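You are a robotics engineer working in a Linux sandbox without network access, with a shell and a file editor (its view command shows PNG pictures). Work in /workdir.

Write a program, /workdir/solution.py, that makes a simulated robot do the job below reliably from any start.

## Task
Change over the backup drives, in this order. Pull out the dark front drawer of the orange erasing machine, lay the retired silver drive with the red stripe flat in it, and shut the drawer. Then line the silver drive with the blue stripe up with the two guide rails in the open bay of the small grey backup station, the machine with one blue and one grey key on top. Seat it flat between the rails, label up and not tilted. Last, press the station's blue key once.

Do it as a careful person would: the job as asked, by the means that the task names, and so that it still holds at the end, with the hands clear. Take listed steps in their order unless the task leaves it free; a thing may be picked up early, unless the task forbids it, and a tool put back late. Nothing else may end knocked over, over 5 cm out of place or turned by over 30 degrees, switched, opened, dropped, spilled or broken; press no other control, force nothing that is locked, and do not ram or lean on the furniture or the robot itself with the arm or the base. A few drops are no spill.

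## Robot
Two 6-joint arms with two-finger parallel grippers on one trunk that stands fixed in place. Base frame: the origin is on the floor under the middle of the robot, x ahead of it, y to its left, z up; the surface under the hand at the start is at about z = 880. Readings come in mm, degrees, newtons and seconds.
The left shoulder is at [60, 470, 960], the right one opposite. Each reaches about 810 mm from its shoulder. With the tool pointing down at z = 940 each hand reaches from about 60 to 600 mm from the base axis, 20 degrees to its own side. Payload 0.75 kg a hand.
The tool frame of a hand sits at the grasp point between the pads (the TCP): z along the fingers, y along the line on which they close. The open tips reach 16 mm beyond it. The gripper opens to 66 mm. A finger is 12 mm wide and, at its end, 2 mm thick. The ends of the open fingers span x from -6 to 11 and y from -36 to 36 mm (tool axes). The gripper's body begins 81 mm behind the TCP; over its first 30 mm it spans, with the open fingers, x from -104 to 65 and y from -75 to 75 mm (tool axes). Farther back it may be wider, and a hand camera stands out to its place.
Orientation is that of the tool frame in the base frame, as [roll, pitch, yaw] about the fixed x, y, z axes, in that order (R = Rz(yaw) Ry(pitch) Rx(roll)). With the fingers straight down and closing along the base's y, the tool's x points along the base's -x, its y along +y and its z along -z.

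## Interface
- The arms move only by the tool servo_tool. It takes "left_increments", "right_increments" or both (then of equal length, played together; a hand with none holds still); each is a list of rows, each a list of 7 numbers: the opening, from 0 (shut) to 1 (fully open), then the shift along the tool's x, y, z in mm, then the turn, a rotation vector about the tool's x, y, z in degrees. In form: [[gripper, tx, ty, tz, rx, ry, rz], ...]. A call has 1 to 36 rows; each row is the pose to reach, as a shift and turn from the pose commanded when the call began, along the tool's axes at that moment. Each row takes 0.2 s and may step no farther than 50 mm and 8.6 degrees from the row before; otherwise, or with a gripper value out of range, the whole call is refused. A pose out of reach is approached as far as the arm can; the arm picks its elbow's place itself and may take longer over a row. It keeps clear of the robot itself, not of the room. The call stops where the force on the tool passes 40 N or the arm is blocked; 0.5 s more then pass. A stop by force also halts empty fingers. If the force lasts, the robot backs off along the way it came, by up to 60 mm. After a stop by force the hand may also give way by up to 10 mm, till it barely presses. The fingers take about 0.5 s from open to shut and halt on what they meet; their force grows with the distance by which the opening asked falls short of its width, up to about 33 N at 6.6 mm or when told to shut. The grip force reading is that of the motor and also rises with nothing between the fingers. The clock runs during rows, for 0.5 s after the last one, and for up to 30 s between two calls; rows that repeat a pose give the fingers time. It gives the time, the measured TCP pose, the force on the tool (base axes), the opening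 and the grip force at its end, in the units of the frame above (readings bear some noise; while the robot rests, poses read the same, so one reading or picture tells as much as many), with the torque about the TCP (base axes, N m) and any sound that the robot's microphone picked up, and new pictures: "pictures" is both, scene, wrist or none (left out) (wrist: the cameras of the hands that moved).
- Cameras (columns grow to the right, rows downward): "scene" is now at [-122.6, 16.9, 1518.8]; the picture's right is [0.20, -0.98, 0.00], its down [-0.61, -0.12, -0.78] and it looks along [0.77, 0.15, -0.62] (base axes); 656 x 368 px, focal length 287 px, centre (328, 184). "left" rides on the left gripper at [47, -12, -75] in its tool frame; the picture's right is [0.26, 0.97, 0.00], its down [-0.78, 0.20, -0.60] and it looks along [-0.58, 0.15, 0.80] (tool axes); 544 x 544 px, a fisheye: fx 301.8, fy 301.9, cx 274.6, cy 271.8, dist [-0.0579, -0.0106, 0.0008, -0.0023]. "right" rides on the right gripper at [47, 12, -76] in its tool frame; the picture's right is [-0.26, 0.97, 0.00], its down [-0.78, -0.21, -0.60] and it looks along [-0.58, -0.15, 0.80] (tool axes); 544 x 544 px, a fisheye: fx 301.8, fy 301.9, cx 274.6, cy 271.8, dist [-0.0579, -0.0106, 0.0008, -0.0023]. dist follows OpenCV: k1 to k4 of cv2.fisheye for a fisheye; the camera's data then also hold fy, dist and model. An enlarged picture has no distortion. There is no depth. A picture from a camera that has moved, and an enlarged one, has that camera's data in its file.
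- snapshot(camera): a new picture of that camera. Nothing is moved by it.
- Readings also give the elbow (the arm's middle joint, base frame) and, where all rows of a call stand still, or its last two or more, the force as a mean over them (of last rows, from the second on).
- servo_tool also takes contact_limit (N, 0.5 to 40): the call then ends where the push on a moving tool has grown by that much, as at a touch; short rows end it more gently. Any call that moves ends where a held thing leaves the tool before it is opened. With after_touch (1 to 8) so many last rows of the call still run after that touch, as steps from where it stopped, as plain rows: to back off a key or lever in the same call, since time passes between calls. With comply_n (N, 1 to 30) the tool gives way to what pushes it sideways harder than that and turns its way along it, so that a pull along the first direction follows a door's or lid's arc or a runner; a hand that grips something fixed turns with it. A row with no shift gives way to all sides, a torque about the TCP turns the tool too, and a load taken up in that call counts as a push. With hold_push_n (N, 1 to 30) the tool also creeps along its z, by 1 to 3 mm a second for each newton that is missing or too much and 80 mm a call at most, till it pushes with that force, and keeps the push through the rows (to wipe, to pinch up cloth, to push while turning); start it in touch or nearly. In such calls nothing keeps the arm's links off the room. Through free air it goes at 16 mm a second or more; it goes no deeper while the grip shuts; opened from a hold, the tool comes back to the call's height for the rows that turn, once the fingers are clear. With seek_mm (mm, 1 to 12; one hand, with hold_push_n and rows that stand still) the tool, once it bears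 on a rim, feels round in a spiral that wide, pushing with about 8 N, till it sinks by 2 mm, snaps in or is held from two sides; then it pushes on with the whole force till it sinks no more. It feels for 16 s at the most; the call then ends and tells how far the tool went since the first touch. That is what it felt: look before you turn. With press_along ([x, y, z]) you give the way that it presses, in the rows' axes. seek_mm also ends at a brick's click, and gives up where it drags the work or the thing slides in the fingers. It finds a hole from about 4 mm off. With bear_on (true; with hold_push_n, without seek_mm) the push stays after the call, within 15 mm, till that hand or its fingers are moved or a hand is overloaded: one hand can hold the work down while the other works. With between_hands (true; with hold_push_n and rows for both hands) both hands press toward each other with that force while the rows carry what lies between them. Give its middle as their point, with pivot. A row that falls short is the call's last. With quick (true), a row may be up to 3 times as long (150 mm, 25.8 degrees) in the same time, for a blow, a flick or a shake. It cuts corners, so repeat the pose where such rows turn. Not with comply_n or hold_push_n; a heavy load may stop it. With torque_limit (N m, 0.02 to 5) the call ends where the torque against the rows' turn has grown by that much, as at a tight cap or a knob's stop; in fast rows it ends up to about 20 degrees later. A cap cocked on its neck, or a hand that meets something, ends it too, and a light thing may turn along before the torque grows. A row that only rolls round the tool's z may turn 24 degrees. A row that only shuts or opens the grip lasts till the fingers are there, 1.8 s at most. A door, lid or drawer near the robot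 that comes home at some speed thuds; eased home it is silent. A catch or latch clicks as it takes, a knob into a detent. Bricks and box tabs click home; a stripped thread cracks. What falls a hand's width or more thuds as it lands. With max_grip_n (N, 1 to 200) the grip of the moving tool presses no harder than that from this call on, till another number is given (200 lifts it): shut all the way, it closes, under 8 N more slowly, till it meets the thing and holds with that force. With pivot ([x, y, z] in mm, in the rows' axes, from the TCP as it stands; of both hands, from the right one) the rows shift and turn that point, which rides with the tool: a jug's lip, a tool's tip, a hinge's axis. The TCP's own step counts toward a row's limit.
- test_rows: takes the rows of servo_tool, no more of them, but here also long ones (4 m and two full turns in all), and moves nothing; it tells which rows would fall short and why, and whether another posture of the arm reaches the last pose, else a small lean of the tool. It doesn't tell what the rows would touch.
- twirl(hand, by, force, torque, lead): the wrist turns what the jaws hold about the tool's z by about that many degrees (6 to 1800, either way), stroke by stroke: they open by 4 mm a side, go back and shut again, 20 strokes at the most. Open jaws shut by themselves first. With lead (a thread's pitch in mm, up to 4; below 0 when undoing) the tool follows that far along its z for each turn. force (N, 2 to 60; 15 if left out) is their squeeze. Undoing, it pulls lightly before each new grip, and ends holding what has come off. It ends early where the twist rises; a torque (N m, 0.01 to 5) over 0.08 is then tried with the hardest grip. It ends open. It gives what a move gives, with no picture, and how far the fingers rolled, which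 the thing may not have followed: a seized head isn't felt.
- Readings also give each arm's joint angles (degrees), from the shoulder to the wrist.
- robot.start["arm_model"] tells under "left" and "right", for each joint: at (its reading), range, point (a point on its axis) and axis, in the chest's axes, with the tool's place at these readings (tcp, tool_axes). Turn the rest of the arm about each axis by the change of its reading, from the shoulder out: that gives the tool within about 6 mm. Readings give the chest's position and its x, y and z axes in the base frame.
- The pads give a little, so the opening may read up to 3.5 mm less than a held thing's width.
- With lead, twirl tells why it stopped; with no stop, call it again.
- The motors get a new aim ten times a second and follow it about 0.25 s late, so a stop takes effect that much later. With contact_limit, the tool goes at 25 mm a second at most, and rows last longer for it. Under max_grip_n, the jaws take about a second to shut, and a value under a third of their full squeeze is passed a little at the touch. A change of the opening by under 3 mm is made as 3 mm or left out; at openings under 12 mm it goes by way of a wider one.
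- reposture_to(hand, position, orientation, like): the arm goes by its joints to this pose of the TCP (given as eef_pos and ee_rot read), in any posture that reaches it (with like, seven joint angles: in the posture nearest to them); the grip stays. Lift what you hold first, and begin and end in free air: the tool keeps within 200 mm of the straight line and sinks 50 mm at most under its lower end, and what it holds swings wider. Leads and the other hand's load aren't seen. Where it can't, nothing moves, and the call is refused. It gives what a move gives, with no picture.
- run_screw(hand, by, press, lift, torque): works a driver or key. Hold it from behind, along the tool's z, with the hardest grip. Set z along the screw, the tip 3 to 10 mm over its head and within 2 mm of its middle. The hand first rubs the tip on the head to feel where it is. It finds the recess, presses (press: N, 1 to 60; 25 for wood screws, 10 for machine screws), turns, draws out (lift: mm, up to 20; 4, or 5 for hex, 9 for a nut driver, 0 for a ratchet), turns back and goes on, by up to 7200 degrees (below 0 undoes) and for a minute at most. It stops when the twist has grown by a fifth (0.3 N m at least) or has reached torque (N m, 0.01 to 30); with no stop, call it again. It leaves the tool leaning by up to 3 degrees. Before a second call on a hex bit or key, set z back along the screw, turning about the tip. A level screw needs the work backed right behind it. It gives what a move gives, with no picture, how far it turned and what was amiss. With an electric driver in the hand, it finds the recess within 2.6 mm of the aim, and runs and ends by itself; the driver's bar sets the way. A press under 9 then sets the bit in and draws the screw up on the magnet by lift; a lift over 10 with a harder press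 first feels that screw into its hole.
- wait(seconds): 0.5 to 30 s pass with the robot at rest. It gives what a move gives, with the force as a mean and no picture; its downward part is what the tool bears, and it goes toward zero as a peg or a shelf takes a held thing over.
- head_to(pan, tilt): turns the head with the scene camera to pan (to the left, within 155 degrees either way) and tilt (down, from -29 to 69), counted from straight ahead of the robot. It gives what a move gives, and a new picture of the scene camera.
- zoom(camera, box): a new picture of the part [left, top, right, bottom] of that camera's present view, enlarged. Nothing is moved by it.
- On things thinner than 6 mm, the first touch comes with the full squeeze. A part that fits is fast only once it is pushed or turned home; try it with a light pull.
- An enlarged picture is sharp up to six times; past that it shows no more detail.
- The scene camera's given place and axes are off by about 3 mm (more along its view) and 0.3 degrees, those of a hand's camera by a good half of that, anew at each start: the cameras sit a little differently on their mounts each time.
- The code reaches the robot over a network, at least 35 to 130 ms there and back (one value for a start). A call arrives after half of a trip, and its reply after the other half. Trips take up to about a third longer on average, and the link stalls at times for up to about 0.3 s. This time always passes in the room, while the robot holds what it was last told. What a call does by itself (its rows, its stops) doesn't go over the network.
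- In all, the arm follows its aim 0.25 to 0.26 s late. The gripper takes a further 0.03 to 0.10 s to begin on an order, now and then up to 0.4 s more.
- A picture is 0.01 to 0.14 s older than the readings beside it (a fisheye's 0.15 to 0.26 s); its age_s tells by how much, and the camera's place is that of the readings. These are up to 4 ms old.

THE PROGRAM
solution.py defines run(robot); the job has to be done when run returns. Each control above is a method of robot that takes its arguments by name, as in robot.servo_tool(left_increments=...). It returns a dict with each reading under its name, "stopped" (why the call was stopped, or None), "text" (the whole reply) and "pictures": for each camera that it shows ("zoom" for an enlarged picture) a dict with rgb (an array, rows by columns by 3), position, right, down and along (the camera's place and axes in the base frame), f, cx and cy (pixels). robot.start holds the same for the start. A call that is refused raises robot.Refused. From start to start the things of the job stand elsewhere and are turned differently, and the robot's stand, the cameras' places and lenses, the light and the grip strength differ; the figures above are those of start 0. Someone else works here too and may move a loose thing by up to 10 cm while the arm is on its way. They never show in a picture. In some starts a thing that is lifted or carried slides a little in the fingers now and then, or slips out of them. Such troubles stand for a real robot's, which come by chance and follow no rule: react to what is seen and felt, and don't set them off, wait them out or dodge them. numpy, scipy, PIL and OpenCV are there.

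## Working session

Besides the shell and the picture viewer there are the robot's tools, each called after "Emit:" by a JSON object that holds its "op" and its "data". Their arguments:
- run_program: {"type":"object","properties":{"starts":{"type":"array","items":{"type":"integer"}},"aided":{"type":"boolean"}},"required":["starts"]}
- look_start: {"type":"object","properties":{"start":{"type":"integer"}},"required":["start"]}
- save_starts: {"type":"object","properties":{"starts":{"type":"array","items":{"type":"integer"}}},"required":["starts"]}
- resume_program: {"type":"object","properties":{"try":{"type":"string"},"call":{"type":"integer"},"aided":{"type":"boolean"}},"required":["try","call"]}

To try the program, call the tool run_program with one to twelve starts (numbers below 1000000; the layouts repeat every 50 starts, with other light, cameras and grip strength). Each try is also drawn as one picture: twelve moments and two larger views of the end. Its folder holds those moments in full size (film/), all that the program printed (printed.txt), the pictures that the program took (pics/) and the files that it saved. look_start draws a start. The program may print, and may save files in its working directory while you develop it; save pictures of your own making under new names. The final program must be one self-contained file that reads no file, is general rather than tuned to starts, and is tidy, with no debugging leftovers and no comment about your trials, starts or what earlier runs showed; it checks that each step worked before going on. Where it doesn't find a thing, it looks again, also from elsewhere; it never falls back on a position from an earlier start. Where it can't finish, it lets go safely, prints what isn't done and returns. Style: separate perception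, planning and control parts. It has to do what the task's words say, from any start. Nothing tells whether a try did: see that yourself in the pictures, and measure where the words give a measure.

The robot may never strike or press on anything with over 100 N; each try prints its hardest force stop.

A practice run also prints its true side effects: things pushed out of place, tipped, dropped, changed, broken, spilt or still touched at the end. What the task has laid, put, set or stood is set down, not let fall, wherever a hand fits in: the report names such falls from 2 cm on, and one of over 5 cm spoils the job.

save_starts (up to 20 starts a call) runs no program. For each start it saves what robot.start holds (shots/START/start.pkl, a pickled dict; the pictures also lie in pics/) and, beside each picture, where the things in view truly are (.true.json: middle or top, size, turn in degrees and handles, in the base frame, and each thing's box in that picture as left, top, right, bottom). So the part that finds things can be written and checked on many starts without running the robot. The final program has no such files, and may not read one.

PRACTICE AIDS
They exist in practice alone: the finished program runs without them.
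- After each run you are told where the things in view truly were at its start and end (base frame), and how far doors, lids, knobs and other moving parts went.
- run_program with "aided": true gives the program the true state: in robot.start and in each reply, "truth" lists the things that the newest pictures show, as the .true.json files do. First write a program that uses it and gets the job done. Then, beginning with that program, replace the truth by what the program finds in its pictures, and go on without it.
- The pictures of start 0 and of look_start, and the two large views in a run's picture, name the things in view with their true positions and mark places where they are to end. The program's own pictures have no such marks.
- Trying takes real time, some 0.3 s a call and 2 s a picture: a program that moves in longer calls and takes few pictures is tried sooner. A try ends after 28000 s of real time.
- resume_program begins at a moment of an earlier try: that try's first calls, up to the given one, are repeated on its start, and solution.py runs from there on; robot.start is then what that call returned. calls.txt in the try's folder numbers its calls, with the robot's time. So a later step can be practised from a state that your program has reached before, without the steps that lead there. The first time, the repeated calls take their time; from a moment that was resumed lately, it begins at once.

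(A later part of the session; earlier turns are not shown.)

```bash
cd /workdir && cat mk.sh && wc -l src/*.py && cat src/a_geometry.py src/z_dev.py
```

```text
cd /workdir; cat src/a_*.py src/b_*.py src/c_*.py src/d_*.py > solution.py
[ "$1" = final ] || cat src/z_dev.py >> solution.py
[ -n "$2" ] && cat "$2" >> solution.py
python -m py_compile solution.py && wc -l solution.py
  110 src/a_geometry.py
  380 src/b_perception.py
  231 src/c_planning.py
  397 src/d_control.py
   61 src/z_dev.py
 1179 total
"""Change over the backup drives.

A drive is wider than the gripper opens, so it is first turned and slid on the desk until one
end overhangs the front edge, and then taken by its faces. The file has four parts: geometry,
perception (pictures to poses), planning (poses to hand paths) and control (arms and the job).
Lengths are in mm and angles in degrees; poses are 4 x 4 matrices in the base frame.
"""
from collections import namedtuple
from itertools import combinations, product

import cv2
import numpy as np
from scipy.ndimage import map_coordinates
from scipy.spatial.transform import Rotation
from scipy.stats import siegelslopes

# ======================================================================================
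# Geometry
# ======================================================================================

DESK_Z = 880.0

# Drive frame: middle of the label face, x from the striped end to the connector end.
DRIVE_LENGTH, DRIVE_WIDTH, DRIVE_HEIGHT = 100.0, 70.0, 9.5
DRIVE_Z = DESK_Z + DRIVE_HEIGHT

# Station frame: middle of the bay's floor, x into the bay.
DECK_Z = DESK_Z + 40.0
DECK_FRONT = -87.0
BLUE_KEY = (88.0, 28.0, 50.0)

# Eraser frame: middle of the foot of the front face, x into the machine.
KNOB = (-36.0, 0.0, 56.0)
PANEL_FRONT = -15.0
DRAWER_TRAVEL = 145.0
TRAY_FLOOR = 39.0

# Desk frame: on the top's front edge, x across the desk. The inlay begins behind a wooden rim.
RIM_WIDTH = 18.0

FINGERTIP = 16.0
FULL_GAP = 66.0
SHOULDERS = {"left": np.array([60.0, 470.0, 960.0]), "right": np.array([60.0, -470.0, 960.0])}


def turn(rotation_vector):
    return Rotation.from_rotvec(rotation_vector, degrees=True).as_matrix()


def turn_vector(rotation):
    return Rotation.from_matrix(rotation).as_rotvec(degrees=True)


def frame(position=(0, 0, 0), rotation=np.eye(3)):
    pose = np.eye(4)
    pose[:3, :3], pose[:3, 3] = rotation, position
    return pose


def level(x, y, z, yaw=0.0):
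    return frame((x, y, z), turn((0, 0, yaw)))


def inverse(pose):
    return frame(-pose[:3, :3].T @ pose[:3, 3], pose[:3, :3].T)


def place(pose, points):
    return np.asarray(points, float) @ pose[:3, :3].T + pose[:3, 3]


def shifted(pose, shift):
    return frame(pose[:3, 3] + shift, pose[:3, :3])


def difference(pose, other):
    """The shift and turn, in base axes, that lead from other to pose."""
    return np.r_[pose[:3, 3] - other[:3, 3], turn_vector(pose[:3, :3] @ other[:3, :3].T)]


def displaced(pose, change):
    return frame(pose[:3, 3] + change[:3], turn(change[3:]) @ pose[:3, :3])


def yaw_of(pose):
    return np.degrees(np.arctan2(pose[1, 0], pose[0, 0]))


def tilt_of(pose):
    return np.degrees(np.arccos(np.clip(pose[2, 2], -1, 1)))


def wrap(angle, period=360.0):
    return (angle + period / 2) % period - period / 2


def aim(yaw, dip, roll=0.0):
    """Tool rotation: fingers head along yaw, dip below level; at roll 0 they close sideways."""
    fingers_down = np.diag([-1.0, 1.0, -1.0])
    return turn((0, 0, yaw)) @ turn((0, dip - 90, 0)) @ fingers_down @ turn((0, 0, roll))


def motions(steps):
    """Poses from rows of (shift, rotation vector)."""
    steps = np.atleast_2d(steps)
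    poses = np.tile(np.eye(4), (len(steps), 1, 1))
    poses[:, :3, :3], poses[:, :3, 3] = turn(steps[:, 3:]), steps[:, :3]
    return poses




# ---------------- development wrapper ----------------
import json as _json, pickle as _pickle, traceback as _tb, time as _time
np.set_printoptions(precision=1, suppress=True, linewidth=200)
_LOG = []; _N = [0]; _TR = {}; _OUT = open('dev.txt', 'w')
def _p(*a): print(f'[{_N[0]:3d}]', *a, file=_OUT, flush=True)
_KNOWN = ('clock', 'left_', 'right_', 'chest', 'head', 'left joints', 'right joints', 'stops so far', 'stopped in')
_call = Link.call
def _logged(self, name, **k):
    r = _call(self, name, **k); _N[0] += 1
    for t in r.get('truth', []): _TR[t['name']] = t
    for c, p in r['pictures'].items():
        cv2.imwrite(f'c{_N[0]:03d}_{c}.png', p['rgb'][..., ::-1])
        _json.dump({a: (b.tolist() if hasattr(b, 'tolist') else b) for a, b in p.items() if a != 'rgb'}, open(f'c{_N[0]:03d}_{c}.json', 'w'))
    _LOG.append((_N[0], name, k, {a: b for a, b in r.items() if a != 'pictures'}))
    if name in ('servo_tool', 'wait'):
        for l in r['text'].split('\n'):
            if not l.startswith(_KNOWN): _p('   |', l[:200])
    return r
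Link.call = _logged
def _fmt(M): return f'{M[:3, 3]} yaw {yaw_of(M):.1f} tilt {tilt_of(M):.1f}'
def _true(c):
    t = _TR.get('retired drive' if c == 'red' else 'weekly backup drive')
    return '' if not t else f"true {t['centre']} {wrap(t['yaw'] - 90):.0f} {t['tilt']}"
def _wrap(cls, name, after=None, before=None):
    f = getattr(cls, name)
    def g(self, *a, **k):
        if before: before(self, *a, **k)
        try: r = f(self, *a, **k)
        except Setback as e:
            if not getattr(e, 'told', 0): _p('SETBACK', e); e.told = 1
            raise
        if after: after(self, r, *a, **k)
        return r
    setattr(cls, name, g)
_FIT = [None]; _match = match
def match(*a, **k):
    _FIT[0] = _match(*a, **k); return _FIT[0]
_q = lambda: 'q %.2f %.2f' % _FIT[0][1:]
_wrap(Eyes, 'survey', lambda s, r: _p('survey', r, 'setback %.1f' % s.setback, *([_fmt(m) for m in s.site] if r else [])))
_wrap(Eyes, 'drive', lambda s, r, c: _p('drive', c, r and _fmt(r[0]), _q(), _true(c), r and ('inset %.1f' % place(inverse(s.site.desk), r[0][:3, 3])[0] if r[0][2, 3] < 900 else _fmt(inverse(s.site.station if c == 'blue' else s.site.eraser) @ r[0]))))
_wrap(Eyes, 'held_drive', lambda s, r, c, g, h: _p('held', c, _q(), 'change', r is not None and difference(r, g), 'nose', r is not None and place(inverse(s.site.station if c == 'blue' else s.site.eraser) @ r, (50, 0, -9.5)), r is not None and Rotation.from_matrix(r[:3, :3]).as_euler('xyz', True), _true(c)))
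_wrap(Arm, 'sight', lambda s, r, *a: _p('sight', s.side, r, _q(), 'err', s.error(), 'left', s.leftover))
_wrap(Arm, 'press_on', lambda s, r, c, *a: _p('press', 'miss', difference(s.pose(), c), 'lead', difference(s.command, s.read_pose())[:3], 'F', s.reading('wrist_force')))
def _played(s, r, *a, **k): _LOG.append((_N[0], 'state', s.side, dict(cmd=s.command.copy(), pose=s.pose(), read=s.read_pose())))
_wrap(Arm, 'play', _played)
_wrap(Arm, 'settle', lambda s, r, p, *a: VERBOSE and _p('   settle', p[:3, 3], 'miss', difference(s.pose(), p), 'lead', difference(s.command, s.read_pose())[:3], 'F', s.reading('wrist_force')))
_wrap(Job, 'touch', None, lambda s, t, c, d: _p('touch', t and (t.side, 'swing' if t.opening else 'drag', t.path[0][:3, 3], t.path[-1][:3, 3] - t.path[0][:3, 3], round(wrap(yaw_of(t.path[-1]) - yaw_of(t.path[0]))))))
_wrap(Job, 'pick_up', lambda s, r, arm, *a: _p('picked', arm.gap()))
for _f in ('pull_drawer', 'lay_in_tray', 'shut_drawer', 'lay_in_bay', 'press_key'):
    _wrap(Job, _f, None, lambda s, *a, _f=_f: _p('==', _f))
for _f in ('knob_travel', 'drawer_gap'):
    def _g(*a, _f=_f, _o=globals()[_f]):
        r = _o(*a); _p(_f, r, _q(), _TR.get('degausser tray', {}).get('now')); return r
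    globals()[_f] = _g
VERBOSE = 1
def run(robot):
    try: Job(robot).run()
    except Exception: _p(_tb.format_exc()); print('CRASH')
    finally: _pickle.dump(_LOG, open('log.pkl', 'wb'))
```

```bash
cd /workdir && cat src/b_perception.py
```

```text
# ======================================================================================
# Perception
# ======================================================================================

LIGHT, WARMTH = 0, 1
CHANNELS = np.array([[0.3, 0.59, 0.11], [0.6, 0.0, -0.6]], np.float32)
FIXED = 1e-3

# A part of a thing: a box (or flat patch) that is higher (+1) or lower (-1) than its
# surroundings in one colour channel.
Part = namedtuple("Part", "x y z channel sign")
Edges = namedtuple("Edges", "points directions channels")
Match = namedtuple("Match", "pose quality seen")
Site = namedtuple("Site", "desk eraser station")

DRIVE_FACE = Part((-50, 50), (-35, 35), (0, 0), LIGHT, 1)
STRIPE = ((-44.2, -32.0), (-29.4, 29.4), (0, 0))
DRIVES = {"red": (DRIVE_FACE, Part(*STRIPE, WARMTH, 1)), "blue": (DRIVE_FACE, Part(*STRIPE, WARMTH, -1))}
STATION = (
    Part((-70.2, 30), (37, 44.8), (0, 5.1), LIGHT, -1),  # rails
    Part((-70.2, 30), (-44.8, -37), (0, 5.1), LIGHT, -1),
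    Part((54.2, 54.2), (-35.4, 35.4), (15.1, 35.7), LIGHT, 1),  # display
    Part((53, 54), (-18.3, 18.3), (1.5, 4.4), WARMTH, 1),  # connector
    Part((77.5, 99.4), (10.6, 45.5), (45.4, 49.6), WARMTH, -1),  # blue key
    Part((77.5, 99.4), (-45.5, -10.6), (45.4, 49.6), LIGHT, 1),  # grey key
)
ERASER = (
    Part((0, 0), (-124, 124), (6.1, 166.4), WARMTH, 1),  # front face
    Part((-1.3, -1.3), (14.1, 84.7), (123.8, 146), LIGHT, 1),  # display and its frame
    Part((-1, -1), (11.5, 87.5), (121.1, 148.6), WARMTH, -1),
    Part((-4.7, 0), (-89.4, -50.5), (123.4, 146.2), WARMTH, -1),  # erase key
    Part((-1, 0), (69.8, 119.2), (49.4, 66.1), WARMTH, -1),  # power switch
)
PANEL = (Part((PANEL_FRONT, PANEL_FRONT), (-62.3, 62.3), (32.1, 80.3), WARMTH, -1),)


class View:
    """A picture with its camera. For a hand camera, also give the hand's pose and finger gap."""

    def __init__(self, picture, hand=None, gap=0.0):
        self.rgb = np.asarray(picture["rgb"], np.float32)
        self.eye = np.asarray(picture["position"], float)
        self.axes = np.array([picture[key] for key in ("right", "down", "along")], float)
        self.focal = np.array([picture["f"], picture.get("fy", picture["f"])])
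        self.centre = np.array([picture["cx"], picture["cy"]]) - 0.5
        self.size = np.array(self.rgb.shape[1::-1])
        self.fisheye = picture["dist"] if picture.get("model") == "fisheye" else None
        self.usable = np.pad(np.ones(self.size[::-1] - 4, np.uint8), 2)
        self._slopes = {}
        if hand is not None:
            self._mask_rim_and_fingers(hand, gap)

    def _mask_rim_and_fingers(self, hand, gap):
        rows, columns = np.indices(self.usable.shape)
        self.usable[np.hypot(columns - self.centre[0], rows - self.centre[1]) > 0.95 * self.focal[0]] = 0
        back = np.linspace(0, 100, 20)
        for side, flank in product((-1, 1), (-6, 3, 11)):
            inner = [(flank, side * (gap / 2 - 3), FINGERTIP + 3 - b) for b in back]
            outer = [(flank, side * (gap / 2 + 4 + 0.8 * b), FINGERTIP + 3 - b) for b in back[::-1]]
            cv2.fillPoly(self.usable, [self.project(place(hand, inner + outer)).astype(np.int32)], 0)

    def project(self, points):
        rays = (np.asarray(points, float) - self.eye) @ self.axes.T
        if self.fisheye is None:
            scale = 1 / np.maximum(rays[..., 2], 1e-6)
        else:
            radius = np.hypot(rays[..., 0], rays[..., 1]) + 1e-9
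            angle = np.minimum(np.arctan2(radius, rays[..., 2]), 1.4)
            scale = angle * np.polyval([*self.fisheye[::-1], 1], angle ** 2) / radius
        return self.centre + self.focal * rays[..., :2] * scale[..., None]

    def cells(self, pixels):
        """Row and column indices of the nearest pixels."""
        nearest = np.clip(np.rint(pixels), 0, self.size - 1).astype(int)
        return nearest[..., 1], nearest[..., 0]

    def colours(self, points):
        """RGB at the given places; zero outside the picture."""
        pixels = np.moveaxis(self.project(points)[..., ::-1], -1, 0)
        return np.stack([map_coordinates(self.rgb[..., c], pixels, order=1) for c in range(3)], -1)

    def slopes(self, blur):
        """Gradients as [channel, row, column, direction], scaled to read as a step's height."""
        if blur not in self._slopes:
            smooth = cv2.GaussianBlur(self.rgb @ CHANNELS.T, (0, 0), blur)
            gradient = np.stack(np.gradient(smooth, axis=(1, 0)), -1) * 2.5 * np.hypot(blur, 1)
            self._slopes[blur] = np.moveaxis(gradient, 2, 0) * self.usable[..., None]
        return self._slopes[blur]


def silhouette(parts, eye, spacing):
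    """Points on the parts' outlines as seen from eye, directed with the high side on one hand."""
    points, directions, channels = [], [], []
    for part in parts:
        bounds = np.array(part[:3], float)
        for (a, b), ends in product(combinations(range(3), 2), product((0, 1), repeat=2)):
            facing = [(eye[k] > bounds[k, end]) == bool(end) for k, end in zip((a, b), ends)]
            c = 3 - a - b
            count = min(int(np.ceil(np.ptp(bounds[c]) / spacing)), int(100 / spacing))
            if facing[0] == facing[1] or count == 0:
                continue
            line = np.empty((count, 3))
            line[:, a], line[:, b] = bounds[a, ends[0]], bounds[b, ends[1]]
            line[:, c] = bounds[c, 0] + np.ptp(bounds[c]) * (np.arange(count) + 0.5) / count
            inward = np.cross(np.eye(3)[c], line[0] - eye) @ (bounds.mean(1) - line[0])
            points.append(line)
            directions.append(np.tile(np.eye(3)[c] * np.sign(inward) * part.sign, (count, 1)))
            channels += [part.channel] * count
    return Edges(np.vstack(points), np.vstack(directions), np.array(channels))


def project_edges(view, edges, poses):
    """Pixels and uphill normals of the edge points, for one pose or a stack of poses."""
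    rotations = np.swapaxes(poses[..., :3, :3], -1, -2)
    points = edges.points @ rotations + poses[..., None, :3, 3]
    pixels = view.project(points)
    along = view.project(points + edges.directions @ rotations) - pixels
    along /= np.linalg.norm(along, axis=-1, keepdims=True) + 1e-9
    return pixels, along[..., ::-1] * (1, -1)


def rank(view, parts, poses, blur):
    """How well the picture's gradients agree with the parts at each of many poses."""
    edges = silhouette(parts, place(inverse(poses[0]), view.eye), 10.0)
    scores = []
    for batch in np.array_split(poses, len(poses) // 1000 + 1):
        pixels, normals = project_edges(view, edges, batch)
        slope = view.slopes(blur)[(edges.channels, *view.cells(pixels))]
        across = (slope * normals).sum(-1)
        scores.append(np.mean(across * np.abs(across) / ((slope ** 2).sum(-1) + 15.0 ** 2), -1))
    return np.concatenate(scores)


def trace_edges(view, edges, pose, reach):
    """For each edge point: is it in view, was an edge found along its normal, and how far off."""
    pixels, normals = project_edges(view, edges, pose)
    steps = np.arange(-reach, reach + 0.1, 0.5)
    probes = pixels[:, None] + steps[:, None] * normals[:, None]
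    index = [np.broadcast_to(edges.channels[:, None], probes.shape[:2]), probes[..., 1], probes[..., 0]]
    slope = np.stack([map_coordinates(view.slopes(0.8)[..., k], index, order=1) for k in (0, 1)], -1)
    across = (slope * normals[:, None]).sum(-1)
    across[across < 0.8 * np.linalg.norm(slope, axis=-1)] *= 0.2
    peak = np.clip(across.argmax(1), 1, len(steps) - 2)
    before, top, after = (across[np.arange(len(peak)), peak + k] for k in (-1, 0, 1))
    fine = np.clip(0.5 * (before - after) / np.minimum(before - 2 * top + after, -1e-6), -1, 1)
    visible = view.usable[view.cells(pixels)] > 0
    return visible, visible & (top > 7), steps[peak] + 0.5 * fine


def polish(view, parts, poses, state, stiffness):
    """Robust least squares on the traced edges, from one state of the pose function poses."""
    for reach in (8, 6, 4, 3, 2, 2):
        pose = poses(state)[0]
        edges = silhouette(parts, place(inverse(pose), view.eye), 2.5)
        visible, found, offsets = trace_edges(view, edges, pose, reach)
        pixels, normals = project_edges(view, edges, pose)
        nudged, _ = project_edges(view, edges, poses(state + 0.01 * np.eye(6)))
        jacobian = ((nudged - pixels) * normals).sum(-1).T / 0.01
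        change = np.zeros(6)
        for scale in reach * np.array([1, 0.7, 0.5, 0.5]):
            misses = offsets - jacobian @ change
            weighted = jacobian.T * (found * 0.5 / (1 + (misses / scale) ** 2) ** 2)
            change = np.linalg.solve(weighted @ jacobian + stiffness, weighted @ offsets - stiffness @ state)
        state = state + change
    hits = np.sum(found & (np.abs(offsets - jacobian @ change) < 1.0))
    return Match(poses(state)[0], hits / max(visible.sum(), 1), hits / len(visible))


def match(view, parts, guess, spread, axes=None):
    """Fit the parts' outlines to the picture: a narrowing random search, then least squares.

    spread is the guess's uncertainty in the frame axes (by default the guess itself): three
    shifts and three turns, as standard deviations or as a covariance matrix. The result's
    quality is the share of the outline in view that was found; seen is the share of all of it.
    """
    axes = guess if axes is None else axes
    covariance = np.diag(np.square(spread)) if np.ndim(spread) == 1 else spread
    stiffness, root = np.linalg.inv(covariance), np.linalg.cholesky(covariance)

    def poses(states):
        return axes @ motions(states) @ inverse(axes) @ guess

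    random = np.random.default_rng(0)
    states, starts = np.zeros((1, 6)), []
    for scatter, count, blur in ((1.3, 8000, 4), (0.35, 3000, 4), (0.15, 2000, 2.5)):
        parents = states[random.integers(len(states), size=count)]
        states = np.vstack([states, parents + scatter * random.normal(size=(count, 6)) @ root.T])
        scores = rank(view, parts, poses(states), blur) - 0.003 * (states @ stiffness * states).sum(1)
        states = states[np.argsort(-scores)[:40]]
        starts.extend(states[:3])
    return max((polish(view, parts, poses, state, stiffness) for state in starts), key=lambda fit: fit.seen)


def raster(origin, xs, ys, height):
    """Points of a level grid in the frame origin, as [x index, y index, coordinate]."""
    points = place(origin, [(x, y, 0) for x in xs for y in ys])
    points[:, 2] = height
    return points.reshape(len(xs), len(ys), 3)


def find_desk(view):
    """The desk frame, from the border between the wooden rim and the blue inlay."""
    xs, ys = np.arange(100.0, 480.0), np.arange(-240.0, 301.0, 10.0)
    warmth = view.colours(raster(np.eye(4), xs, ys, DESK_Z)) @ CHANNELS[WARMTH]
    warmth = cv2.GaussianBlur(warmth, (1, 0), 0, sigmaY=1.5)
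    border = []
    for column in warmth.T:
        rim = 8 + np.argmax([column[k - 4] - column[k + 4:k + 40].max() for k in range(8, len(xs) - 40)])
        border.append(xs[rim - 8] + 0.5 + np.diff(column[rim - 8:rim + 14]).argmin())
    slope, offset = siegelslopes(border, ys)
    agree = np.abs(border - slope * ys - offset) < 3
    if agree.mean() < 0.6:
        return None
    slope, offset = np.polyfit(ys[agree], np.array(border)[agree], 1)
    return level(offset - RIM_WIDTH, 0, DESK_Z, -np.degrees(np.arctan(slope)))


def spot_machine(view, parts, desk, height):
    """Rough pose of a machine that stands on the desk and faces its front."""
    spots = raster(desk, np.arange(150, 500, 6), np.arange(-480, 500, 6), height).reshape(-1, 3)
    poses = np.array([level(*spot, yaw_of(desk)) for spot in spots])
    poses = poses[np.argsort(-rank(view, parts, poses, 2.5))[:300]]
    poses = np.vstack([poses @ level(0, 0, 0, yaw) for yaw in range(-15, 16, 5)])
    return poses[rank(view, parts, poses, 1.5).argmax()]


def bright_cells(view, desk, height, share):
    """A grid over the desk, and which cells are lit by the given share from desk to white."""
    cells = raster(desk, np.arange(-30, 460, 4), np.arange(-480, 600, 4), height)
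    whiteness = view.colours(cells).min(-1)
    dark, white = np.percentile(whiteness[whiteness > 0], (50, 99))
    return cells, whiteness > dark + share * (white - dark)


def spot_drive(view, colour, desk):
    """Rough pose of a drive that lies anywhere on the desk or a little above it."""
    cells, bright = bright_cells(view, desk, DRIVE_Z + 15, 0.4)
    middles = cells[cv2.blur(bright.astype(np.float32), (8, 8)) > 0.6]
    if len(middles) == 0:
        return None
    poses = np.repeat([frame(middle) for middle in middles[::len(middles) // 1500 + 1]], 36, axis=0)
    poses[:, :3, :3] = turn([(0, 0, 10 * (k % 36)) for k in range(len(poses))])
    poses = poses[np.argsort(-rank(view, DRIVES[colour], poses, 2.5))[:1500]]
    contrast = np.array([stripe_contrast(view, colour, pose) for pose in poses])
    return poses[np.argmax(contrast > 20)] if contrast.max() > 20 else None


def stripe_contrast(view, colour, pose):
    """How clearly the stripe has the given colour, against the silver of the same drive."""
    stripe, silver = view.colours(place(pose, [[(x, y, 0) for y in range(-20, 21, 10)] for x in (-38, 22)]))
    if np.median(silver.min(-1)) < 1.1 * np.median(stripe.min(-1)):
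        return 0.0
    return DRIVES[colour][1].sign * np.median((stripe - silver) @ CHANNELS[WARMTH])


def along_sight(view, pose, height):
    """The pose laid level and moved along the camera's line of sight to the given height."""
    sight = pose[:3, 3] - view.eye
    return level(*(view.eye + sight * (height - view.eye[2]) / sight[2]), yaw_of(pose))


def fit_level(view, parts, guess, shift=5.0, yaw=3.0):
    """Fit a thing that is known to be level at the height of guess."""
    return match(view, parts, guess, (shift, shift, FIXED, FIXED, FIXED, yaw))


def fit_free(view, parts, guess):
    """Fit a thing whose distance from the camera and tilt are not known."""
    sight = guess[:3, 3] - view.eye
    yaw, dip = np.degrees([np.arctan2(sight[1], sight[0]), np.arctan2(-sight[2], np.hypot(*sight[:2]))])
    return match(view, parts, guess, (4, 4, 25, 5, 5, 5), frame(guess[:3, 3], aim(yaw, dip)))


def find_clutter(view, desk, drive):
    """Places on the desk where a pale thing other than this drive lies."""
    cells, bright = bright_cells(view, desk, DRIVE_Z, 0.35)
    points = cells[cv2.morphologyEx(bright.astype(np.uint8), cv2.MORPH_OPEN, np.ones((2, 2))) > 0]
    own = np.all(np.abs(place(inverse(drive), points)[:, :2]) < (58, 43), axis=1)
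    return points[~own & (place(inverse(desk), points)[:, 0] > RIM_WIDTH)]


def drawer_gap(view, eraser):
    """How far the drawer's front stands out from shut, or None if it is nowhere near shut."""
    fit = match(view, PANEL, eraser @ frame((-4, 0, 0)), (5, FIXED, FIXED, FIXED, FIXED, FIXED))
    gap = -(inverse(eraser) @ fit.pose)[0, 3]
    return gap if fit.quality > 0.2 and gap > -4 else None


def knob_travel(view, eraser):
    """How far out the drawer is, from where its shiny knob stands out from its surroundings."""
    travels = np.arange(0.0, DRAWER_TRAVEL + 15)
    circle = np.array([(0, np.cos(a), np.sin(a)) for a in np.arange(0, 2 * np.pi, 0.3)])
    knobs = np.array(KNOB) - travels[:, None, None] * (1, 0, 0)
    disc, ring = (view.colours(place(eraser, knobs + points)).min(-1)
                  for points in (np.vstack([r * circle for r in (3, 6, 9)]), 18 * circle))
    return travels[np.argmax(disc.mean(1) / np.percentile(ring, 80, axis=1))]


class Eyes:
    """Looks through the scene camera and tells where the things of the job are."""

    HEAD_POSES = ((5, 50), (20, 46), (-12, 54))

    def __init__(self, link):
        self.link = link
        self.wide = None
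        self.site = None
        self.setback = 0.0  # error of the camera's given place along its view
        self.looks = 0

    def turn_head(self):
        """Look from the next head pose."""
        pan, tilt = self.HEAD_POSES[self.looks % len(self.HEAD_POSES)]
        self.looks += 1
        self.wide = View(self.link.call("head_to", pan=pan, tilt=tilt)["pictures"]["scene"])

    def close_up(self, origin, xs, ys, zs=(0,)):
        """An enlarged picture of a box given in the frame origin."""
        pixels = self.wide.project(place(origin, list(product(xs, ys, zs))))
        half = self.wide.size / 2 * np.clip(np.max(np.ptp(pixels, axis=0) / self.wide.size), 1 / 6, 1)
        middle = np.clip((pixels.min(0) + pixels.max(0)) / 2, half, self.wide.size - half)
        box = np.round([middle - half, middle + half], 1).ravel().tolist()
        view = View(self.link.call("zoom", camera="scene", box=box)["pictures"]["zoom"])
        view.eye = view.eye + self.setback * self.wide.axes[2]
        return view

    def overview(self, desk):
        return self.close_up(desk, (0, 470), (-300, 420), (0, 60))

    def view_of_station(self, station):
        return self.close_up(station, (-125, 100), (-70, 70), (0, 50))

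    def view_of_eraser(self, eraser):
        return self.close_up(eraser, (-190, 0), (-130, 130), (0, 150))

    def survey(self):
        """Find the desk's edge and both machines; returns whether all were found."""
        self.turn_head()
        self.setback = 0.0
        desk = find_desk(self.wide)
        if desk is None:
            return False
        overview = self.overview(desk)
        station = spot_machine(overview, STATION, desk, DECK_Z)
        eraser = spot_machine(overview, ERASER, desk, DESK_Z)
        views = self.view_of_station(station), self.view_of_eraser(eraser)
        things = list(zip(views, (STATION, ERASER), (station, eraser)))
        fits = [fit_free(*thing) for thing in things]
        if min(fit.quality for fit in fits) < 0.55:
            return False
        rise = np.mean([pose[2, 3] - fit.pose[2, 3] for fit, pose in zip(fits, (station, eraser))])
        self.setback = rise / self.wide.axes[2, 2]
        for view in (overview, *views):
            view.eye = view.eye + self.setback * self.wide.axes[2]
        station, eraser = (fit_level(*thing).pose for thing in things)
        self.site = Site(find_desk(overview), eraser, station)
        return self.site.desk is not None

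    def drive(self, colour):
        """The pose of a drive wherever it lies, and the clutter around it; None if not found."""
        overview = self.overview(self.site.desk)
        guess = spot_drive(overview, colour, self.site.desk)
        if guess is None:
            return None
        view = self.close_up(guess, (-70, 70), (-70, 70))
        fit = fit_free(view, DRIVES[colour], guess)
        if fit.quality < 0.45 or stripe_contrast(view, colour, fit.pose) < 20:
            return None
        pose = fit.pose
        if abs(pose[2, 3] - DRIVE_Z) < 8 and tilt_of(pose) < 3:
            pose = fit_level(view, DRIVES[colour], along_sight(view, pose, DRIVE_Z), 2, 1).pose
        return pose, find_clutter(overview, self.site.desk, pose)

    def held_drive(self, colour, guess, hand):
        """The pose of a drive between the fingers, or None if it can't be made out."""
        view = self.close_up(guess, (-60, 60), (-60, 60))
        fit = match(view, DRIVES[colour], guess, (6, 3, 6, 1.5, 6, 1.5), hand)
        return fit.pose if fit.quality > 0.35 else None
```

```bash
cd /workdir && cat src/c_planning.py
```

```text
# ======================================================================================
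# Planning
# ======================================================================================

# A touch presses a fingertip on a drive and moves it through path; opening is 0 or 1.
Touch = namedtuple("Touch", "side opening path")

EDGE_INSET = 19.0  # of a drive's middle when it is ready to be taken
GRASP_DIP = 15.0
GRIP_DEPTH = 24.0
ROLLS = {"left": 90.0, "right": -90.0}  # fingers close vertically, camera on the outer side
HAND_HULL = np.array(list(product(np.linspace(-104, 65, 7), np.linspace(-75, 75, 6), (-81, -130))))


def park_pose(side):
    return frame((260, 0.9 * SHOULDERS[side][1], 1125), aim(0, 90))


def tip_at(point, rotation, tip=(4.0, 0.0, FINGERTIP)):
    """The hand pose that has the given rotation and puts its point tip at point."""
    return frame(point - rotation @ tip, rotation)


def bearing(side, point):
    x, y, _ = point - SHOULDERS[side]
    return np.degrees(np.arctan2(y, x))


def is_feasible(site, side, hand):
    """Whether the arm reaches the pose and the gripper's body keeps off the eraser."""
    wrist = place(hand, (0, 0, -200)) - SHOULDERS[side]
    hull = place(inverse(site.eraser) @ hand, HAND_HULL)
    hits = np.all((hull > (-18, -137, 0)) & (hull < (270, 137, 182)), axis=1)
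    return 190 < np.linalg.norm(wrist) < 585 and not hits.any()


def sides_by_distance(point):
    return sorted(SHOULDERS, key=lambda side: np.linalg.norm(SHOULDERS[side] - point))


def look_pose(rotation, thing, ahead=85.0):
    """A pose from which the hand camera sees a drive past the fingers."""
    return tip_at(thing[:3, 3], rotation, (22.0, 0.0, ahead))


def plan_drag(site, points):
    """Draw a drive through points with the shut fingers pressed on it."""
    middle = np.mean(points, axis=0)
    for dip, side, share in product((75, 60, 48), sides_by_distance(middle), (1.0, 0.4)):
        path = [tip_at(point, aim(share * bearing(side, middle), dip)) for point in points]
        if all(is_feasible(site, side, hand) for hand in path):
            return Touch(side, 0.0, path)
    return None


def plan_swing(site, drive, angle):
    """Turn a drive on the spot: one open finger pins a corner, the other pushes the long side."""
    sense, slack = np.sign(angle), 8.0
    for side in sides_by_distance(drive[:3, 3]):
        options = []
        for end, flip in product((-1, 1), repeat=2):
            pin = np.array([39.0 * end, 24.0 * end * sense, 0.0])
            pusher = np.array([-23.0 * end, 50.0 * end * sense, -5.5])
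            across = flip * (pusher - pin) / np.linalg.norm(pusher - pin)
            down = across * across[2] - (0, 0, 1)
            down /= np.linalg.norm(down)
            start = tip_at((pin + pusher) / 2, np.c_[np.cross(across, down), across, down], (1.5, 0, FINGERTIP))
            closed_up = level(*pin, sense * slack) @ frame(-pin) @ start
            path = [drive @ start] + [drive @ level(0, 0, 0, a) @ closed_up for a in np.linspace(0, angle, 9)]
            twist = abs(wrap(yaw_of(path[5]) - 180 - bearing(side, drive[:3, 3])))
            if twist <= 90 and all(is_feasible(site, side, hand) for hand in path):
                options.append((twist, path))
        if options:
            return Touch(side, 1.0, min(options, key=lambda option: option[0])[1])
    return None


def obstacles(site, clutter):
    """Clutter and the machines' fronts, as points on the desk."""
    fronts = [place(site.eraser, [(-8, y, 0) for y in range(-125, 126, 3)]),
              place(site.station, [(DECK_FRONT, y, 0) for y in range(-65, 66, 3)])]
    return np.vstack([clutter, *fronts])


def sweep_cost(drive, goal, points):
    """Length of a straight slide, plus a penalty for whatever the drive would run into."""
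    way = place(inverse(drive), goal)[:2]
    local = place(inverse(drive), points)[:, None, :2] - np.linspace(0, 1, 12)[:, None] * way
    return np.linalg.norm(way) + 5 * np.all(np.abs(local) < (54, 39), axis=-1).any(1).sum()


def crowding(spot, points, radius):
    return np.sum(np.linalg.norm((points - spot)[:, :2], axis=1) < radius)


def drag_drive(site, drive, goal):
    """Press a little behind the drive's middle, so that it can't tip over the desk's edge."""
    offset = 15 * site.desk[:3, 0]
    return plan_drag(site, [drive[:3, 3] + offset, goal + offset])


def plan_turning(site, drive, skew, points):
    """Swing the drive where it lies if there is room, or else drag it to where there is."""
    angle = -skew / np.ceil(abs(skew) / 100)
    inset, across, _ = place(inverse(site.desk), drive[:3, 3])
    swing = plan_swing(site, drive, angle) if inset > 56 else None
    cost_here = np.inf if swing is None else 20 * crowding(drive[:3, 3], points, 65)
    spots = raster(site.desk, np.arange(68, 160, 10), across + np.arange(-160, 161, 10), DRIVE_Z).reshape(-1, 3)
    costs = [30 + sweep_cost(drive, spot, points) + 20 * crowding(spot, points, 73) for spot in spots]
    for k in np.argsort(costs):
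        if costs[k] >= cost_here:
            break
        moved = frame(spots[k], drive[:3, :3])
        margins = [shifted(moved, (x, y, 0)) for x, y in ((0, 0), (8, 8), (8, -8))]
        if all(plan_swing(site, pose, angle) for pose in margins):
            return drag_drive(site, drive, spots[k])
    return swing


def edge_lanes(site, colour):
    """Ranges along the desk's edge from which a drive can be taken and carried to its place."""
    if colour == "blue":
        middle = place(inverse(site.desk), site.station[:3, 3])[1]
        return [(middle - 70, min(middle + 70, 290))]
    middle = place(inverse(site.desk), site.eraser[:3, 3])[1]
    return [(middle + 108, min(middle + 175, 100)), (max(middle - 175, -290), middle - 108)]


def skew_of(site, drive, colour):
    """The turn away from square; the blue drive has to point its connector at the station."""
    return wrap(yaw_of(drive) - yaw_of(site.desk), 360 if colour == "blue" else 180)


def is_ready(site, drive, colour):
    inset, across, _ = place(inverse(site.desk), drive[:3, 3])
    in_lane = any(low < across < high for low, high in edge_lanes(site, colour))
    return in_lane and abs(inset - EDGE_INSET) < 6 and abs(skew_of(site, drive, colour)) < 13


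def plan_staging(site, drive, colour, clutter):
    """The next touch that brings a drive nearer to lying square and overhanging the edge."""
    points, skew = obstacles(site, clutter), skew_of(site, drive, colour)
    if abs(skew) > 11:
        return plan_turning(site, drive, skew, points)
    lanes = np.concatenate([np.arange(low + 10, high - 9, 5) for low, high in edge_lanes(site, colour)])
    spots = raster(site.desk, [EDGE_INSET], lanes, DRIVE_Z)[0]
    return drag_drive(site, drive, min(spots, key=lambda spot: sweep_cost(drive, spot, points)))


def plan_grasp(site, side, drive):
    """The look pose, the way in under the overhanging end, and the expected pose in the hand."""
    heading = yaw_of(site.desk) + wrap(yaw_of(drive) - yaw_of(site.desk), 180)
    square = level(*drive[:3, 3], heading)
    inset = place(inverse(site.desk), drive[:3, 3])[0]
    rotation = aim(0, GRASP_DIP, ROLLS[side])
    look = square @ frame((-inset - 55, -28 * np.sign(ROLLS[side]), 80), rotation)
    way_in = [square @ frame((-inset - back, 0, height - DRIVE_HEIGHT), rotation)
              for back, height in ((58, 45), (55, 26), (32, 24), (14, 24))]
    held = frame(rotation=turn((0, GRASP_DIP, 0))) @ frame((FINGERTIP - GRIP_DEPTH + 50, 0, DRIVE_HEIGHT / 2))
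    return look, way_in, inverse(frame(rotation=rotation)) @ held


def nose_at(origin, x, y, z, pitch):
    """Pose of a carried drive, pitched nose down, with its nose's lower edge at x, y, z."""
    return origin @ frame((x, y, z), turn((0, pitch, 0))) @ frame((-DRIVE_LENGTH / 2, 0, DRIVE_HEIGHT))


def plan_tray_release(site, side, hand, nose):
    """Hand poses and openings that let the drive's rear end slide down the lower finger."""
    lower = -np.sign(ROLLS[side])
    start = place(inverse(site.eraser) @ hand, (1.5, lower * DRIVE_HEIGHT / 2, FINGERTIP))
    dip = np.degrees(np.arcsin(-hand[2, 2]))
    end = np.array([nose - 87, start[1], TRAY_FLOOR + 9])
    poses, openings = [], np.linspace(0.22, 1, 12)
    for share, opening in zip(np.linspace(0.05, 1, 12), openings):
        rotation = aim(0, dip + share * (62 - dip), ROLLS[side])
        tip = (1.5, lower * opening * FULL_GAP / 2, FINGERTIP)
        poses.append(site.eraser @ tip_at(start + share * (end - start), rotation, tip))
    return poses, openings


def drawer_hand(site, x, z=0.0):
    """The right hand at the knob's height, x from where the shut drawer's knob is."""
    return site.eraser @ frame(np.add(KNOB, (x, 0, z)), aim(0, 35))


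def lies_in_tray(site, drive):
    """Whether the drive lies flat on the floor of the drawer, which is pulled out."""
    corners = place(inverse(site.eraser) @ drive, list(product((-50, 50), (-35, 35), (-DRIVE_HEIGHT,))))
    inside = np.all((corners > (-152, -58, TRAY_FLOOR - 9)) & (corners < (30, 58, TRAY_FLOOR + 9)))
    return inside and tilt_of(drive) < 4


def bay_offsets(site, drive):
    """Rows for the drive's two ends, the one nearer the robot first: x and y in the bay."""
    ends = place(inverse(site.station) @ drive, [(-50, 0, 0), (50, 0, 0)])[:, :2]
    return ends[np.argsort(ends[:, 0])]


def is_on_deck(site, drive):
    x, y, z = place(inverse(site.station), drive[:3, 3])
    return DECK_FRONT < x < 30 and abs(y) < 55 and 0 < z < 28


def is_seated(site, drive):
    ends = bay_offsets(site, drive)
    return tilt_of(drive) < 2 and np.all(np.abs(ends[:, 1]) < 3.5) and ends[1, 0] > 46.5


def plan_seating(site, drive):
    """The next touch for a drive on the deck: an end off its rail first, then all the way in."""
    local = inverse(site.station) @ drive
    ends = bay_offsets(site, drive)
    if tilt_of(drive) < 2 and np.all(np.abs(ends[:, 1]) < 5):
        start = place(local, (0, 0, 0)) + (np.clip(-40 - local[0, 3], 0, 25), 0, 0)
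        goal = (start[0] + 58 - ends[1, 0], 0, start[2])
    else:
        reach = 30 if np.argmax(np.abs(ends[:, 1])) else -30
        x = np.clip(local[0, 3] + reach, DECK_FRONT + 15, 20)
        start = place(local, ((x - local[0, 3]) / local[0, 0], 0, 0))
        goal = (start[0], -3 * np.sign(start[1]), start[2])
    return plan_drag(site, place(site.station, [start, goal]))


def plan_key(site):
    """The look pose and the pose with the left fingertips on the blue key."""
    key = place(site.station, BLUE_KEY)
    rotation = aim(bearing("left", key), 46)
    return tip_at(key + (-45, 0, 40), rotation), tip_at(key, rotation, (6.0, 0.0, FINGERTIP))
```

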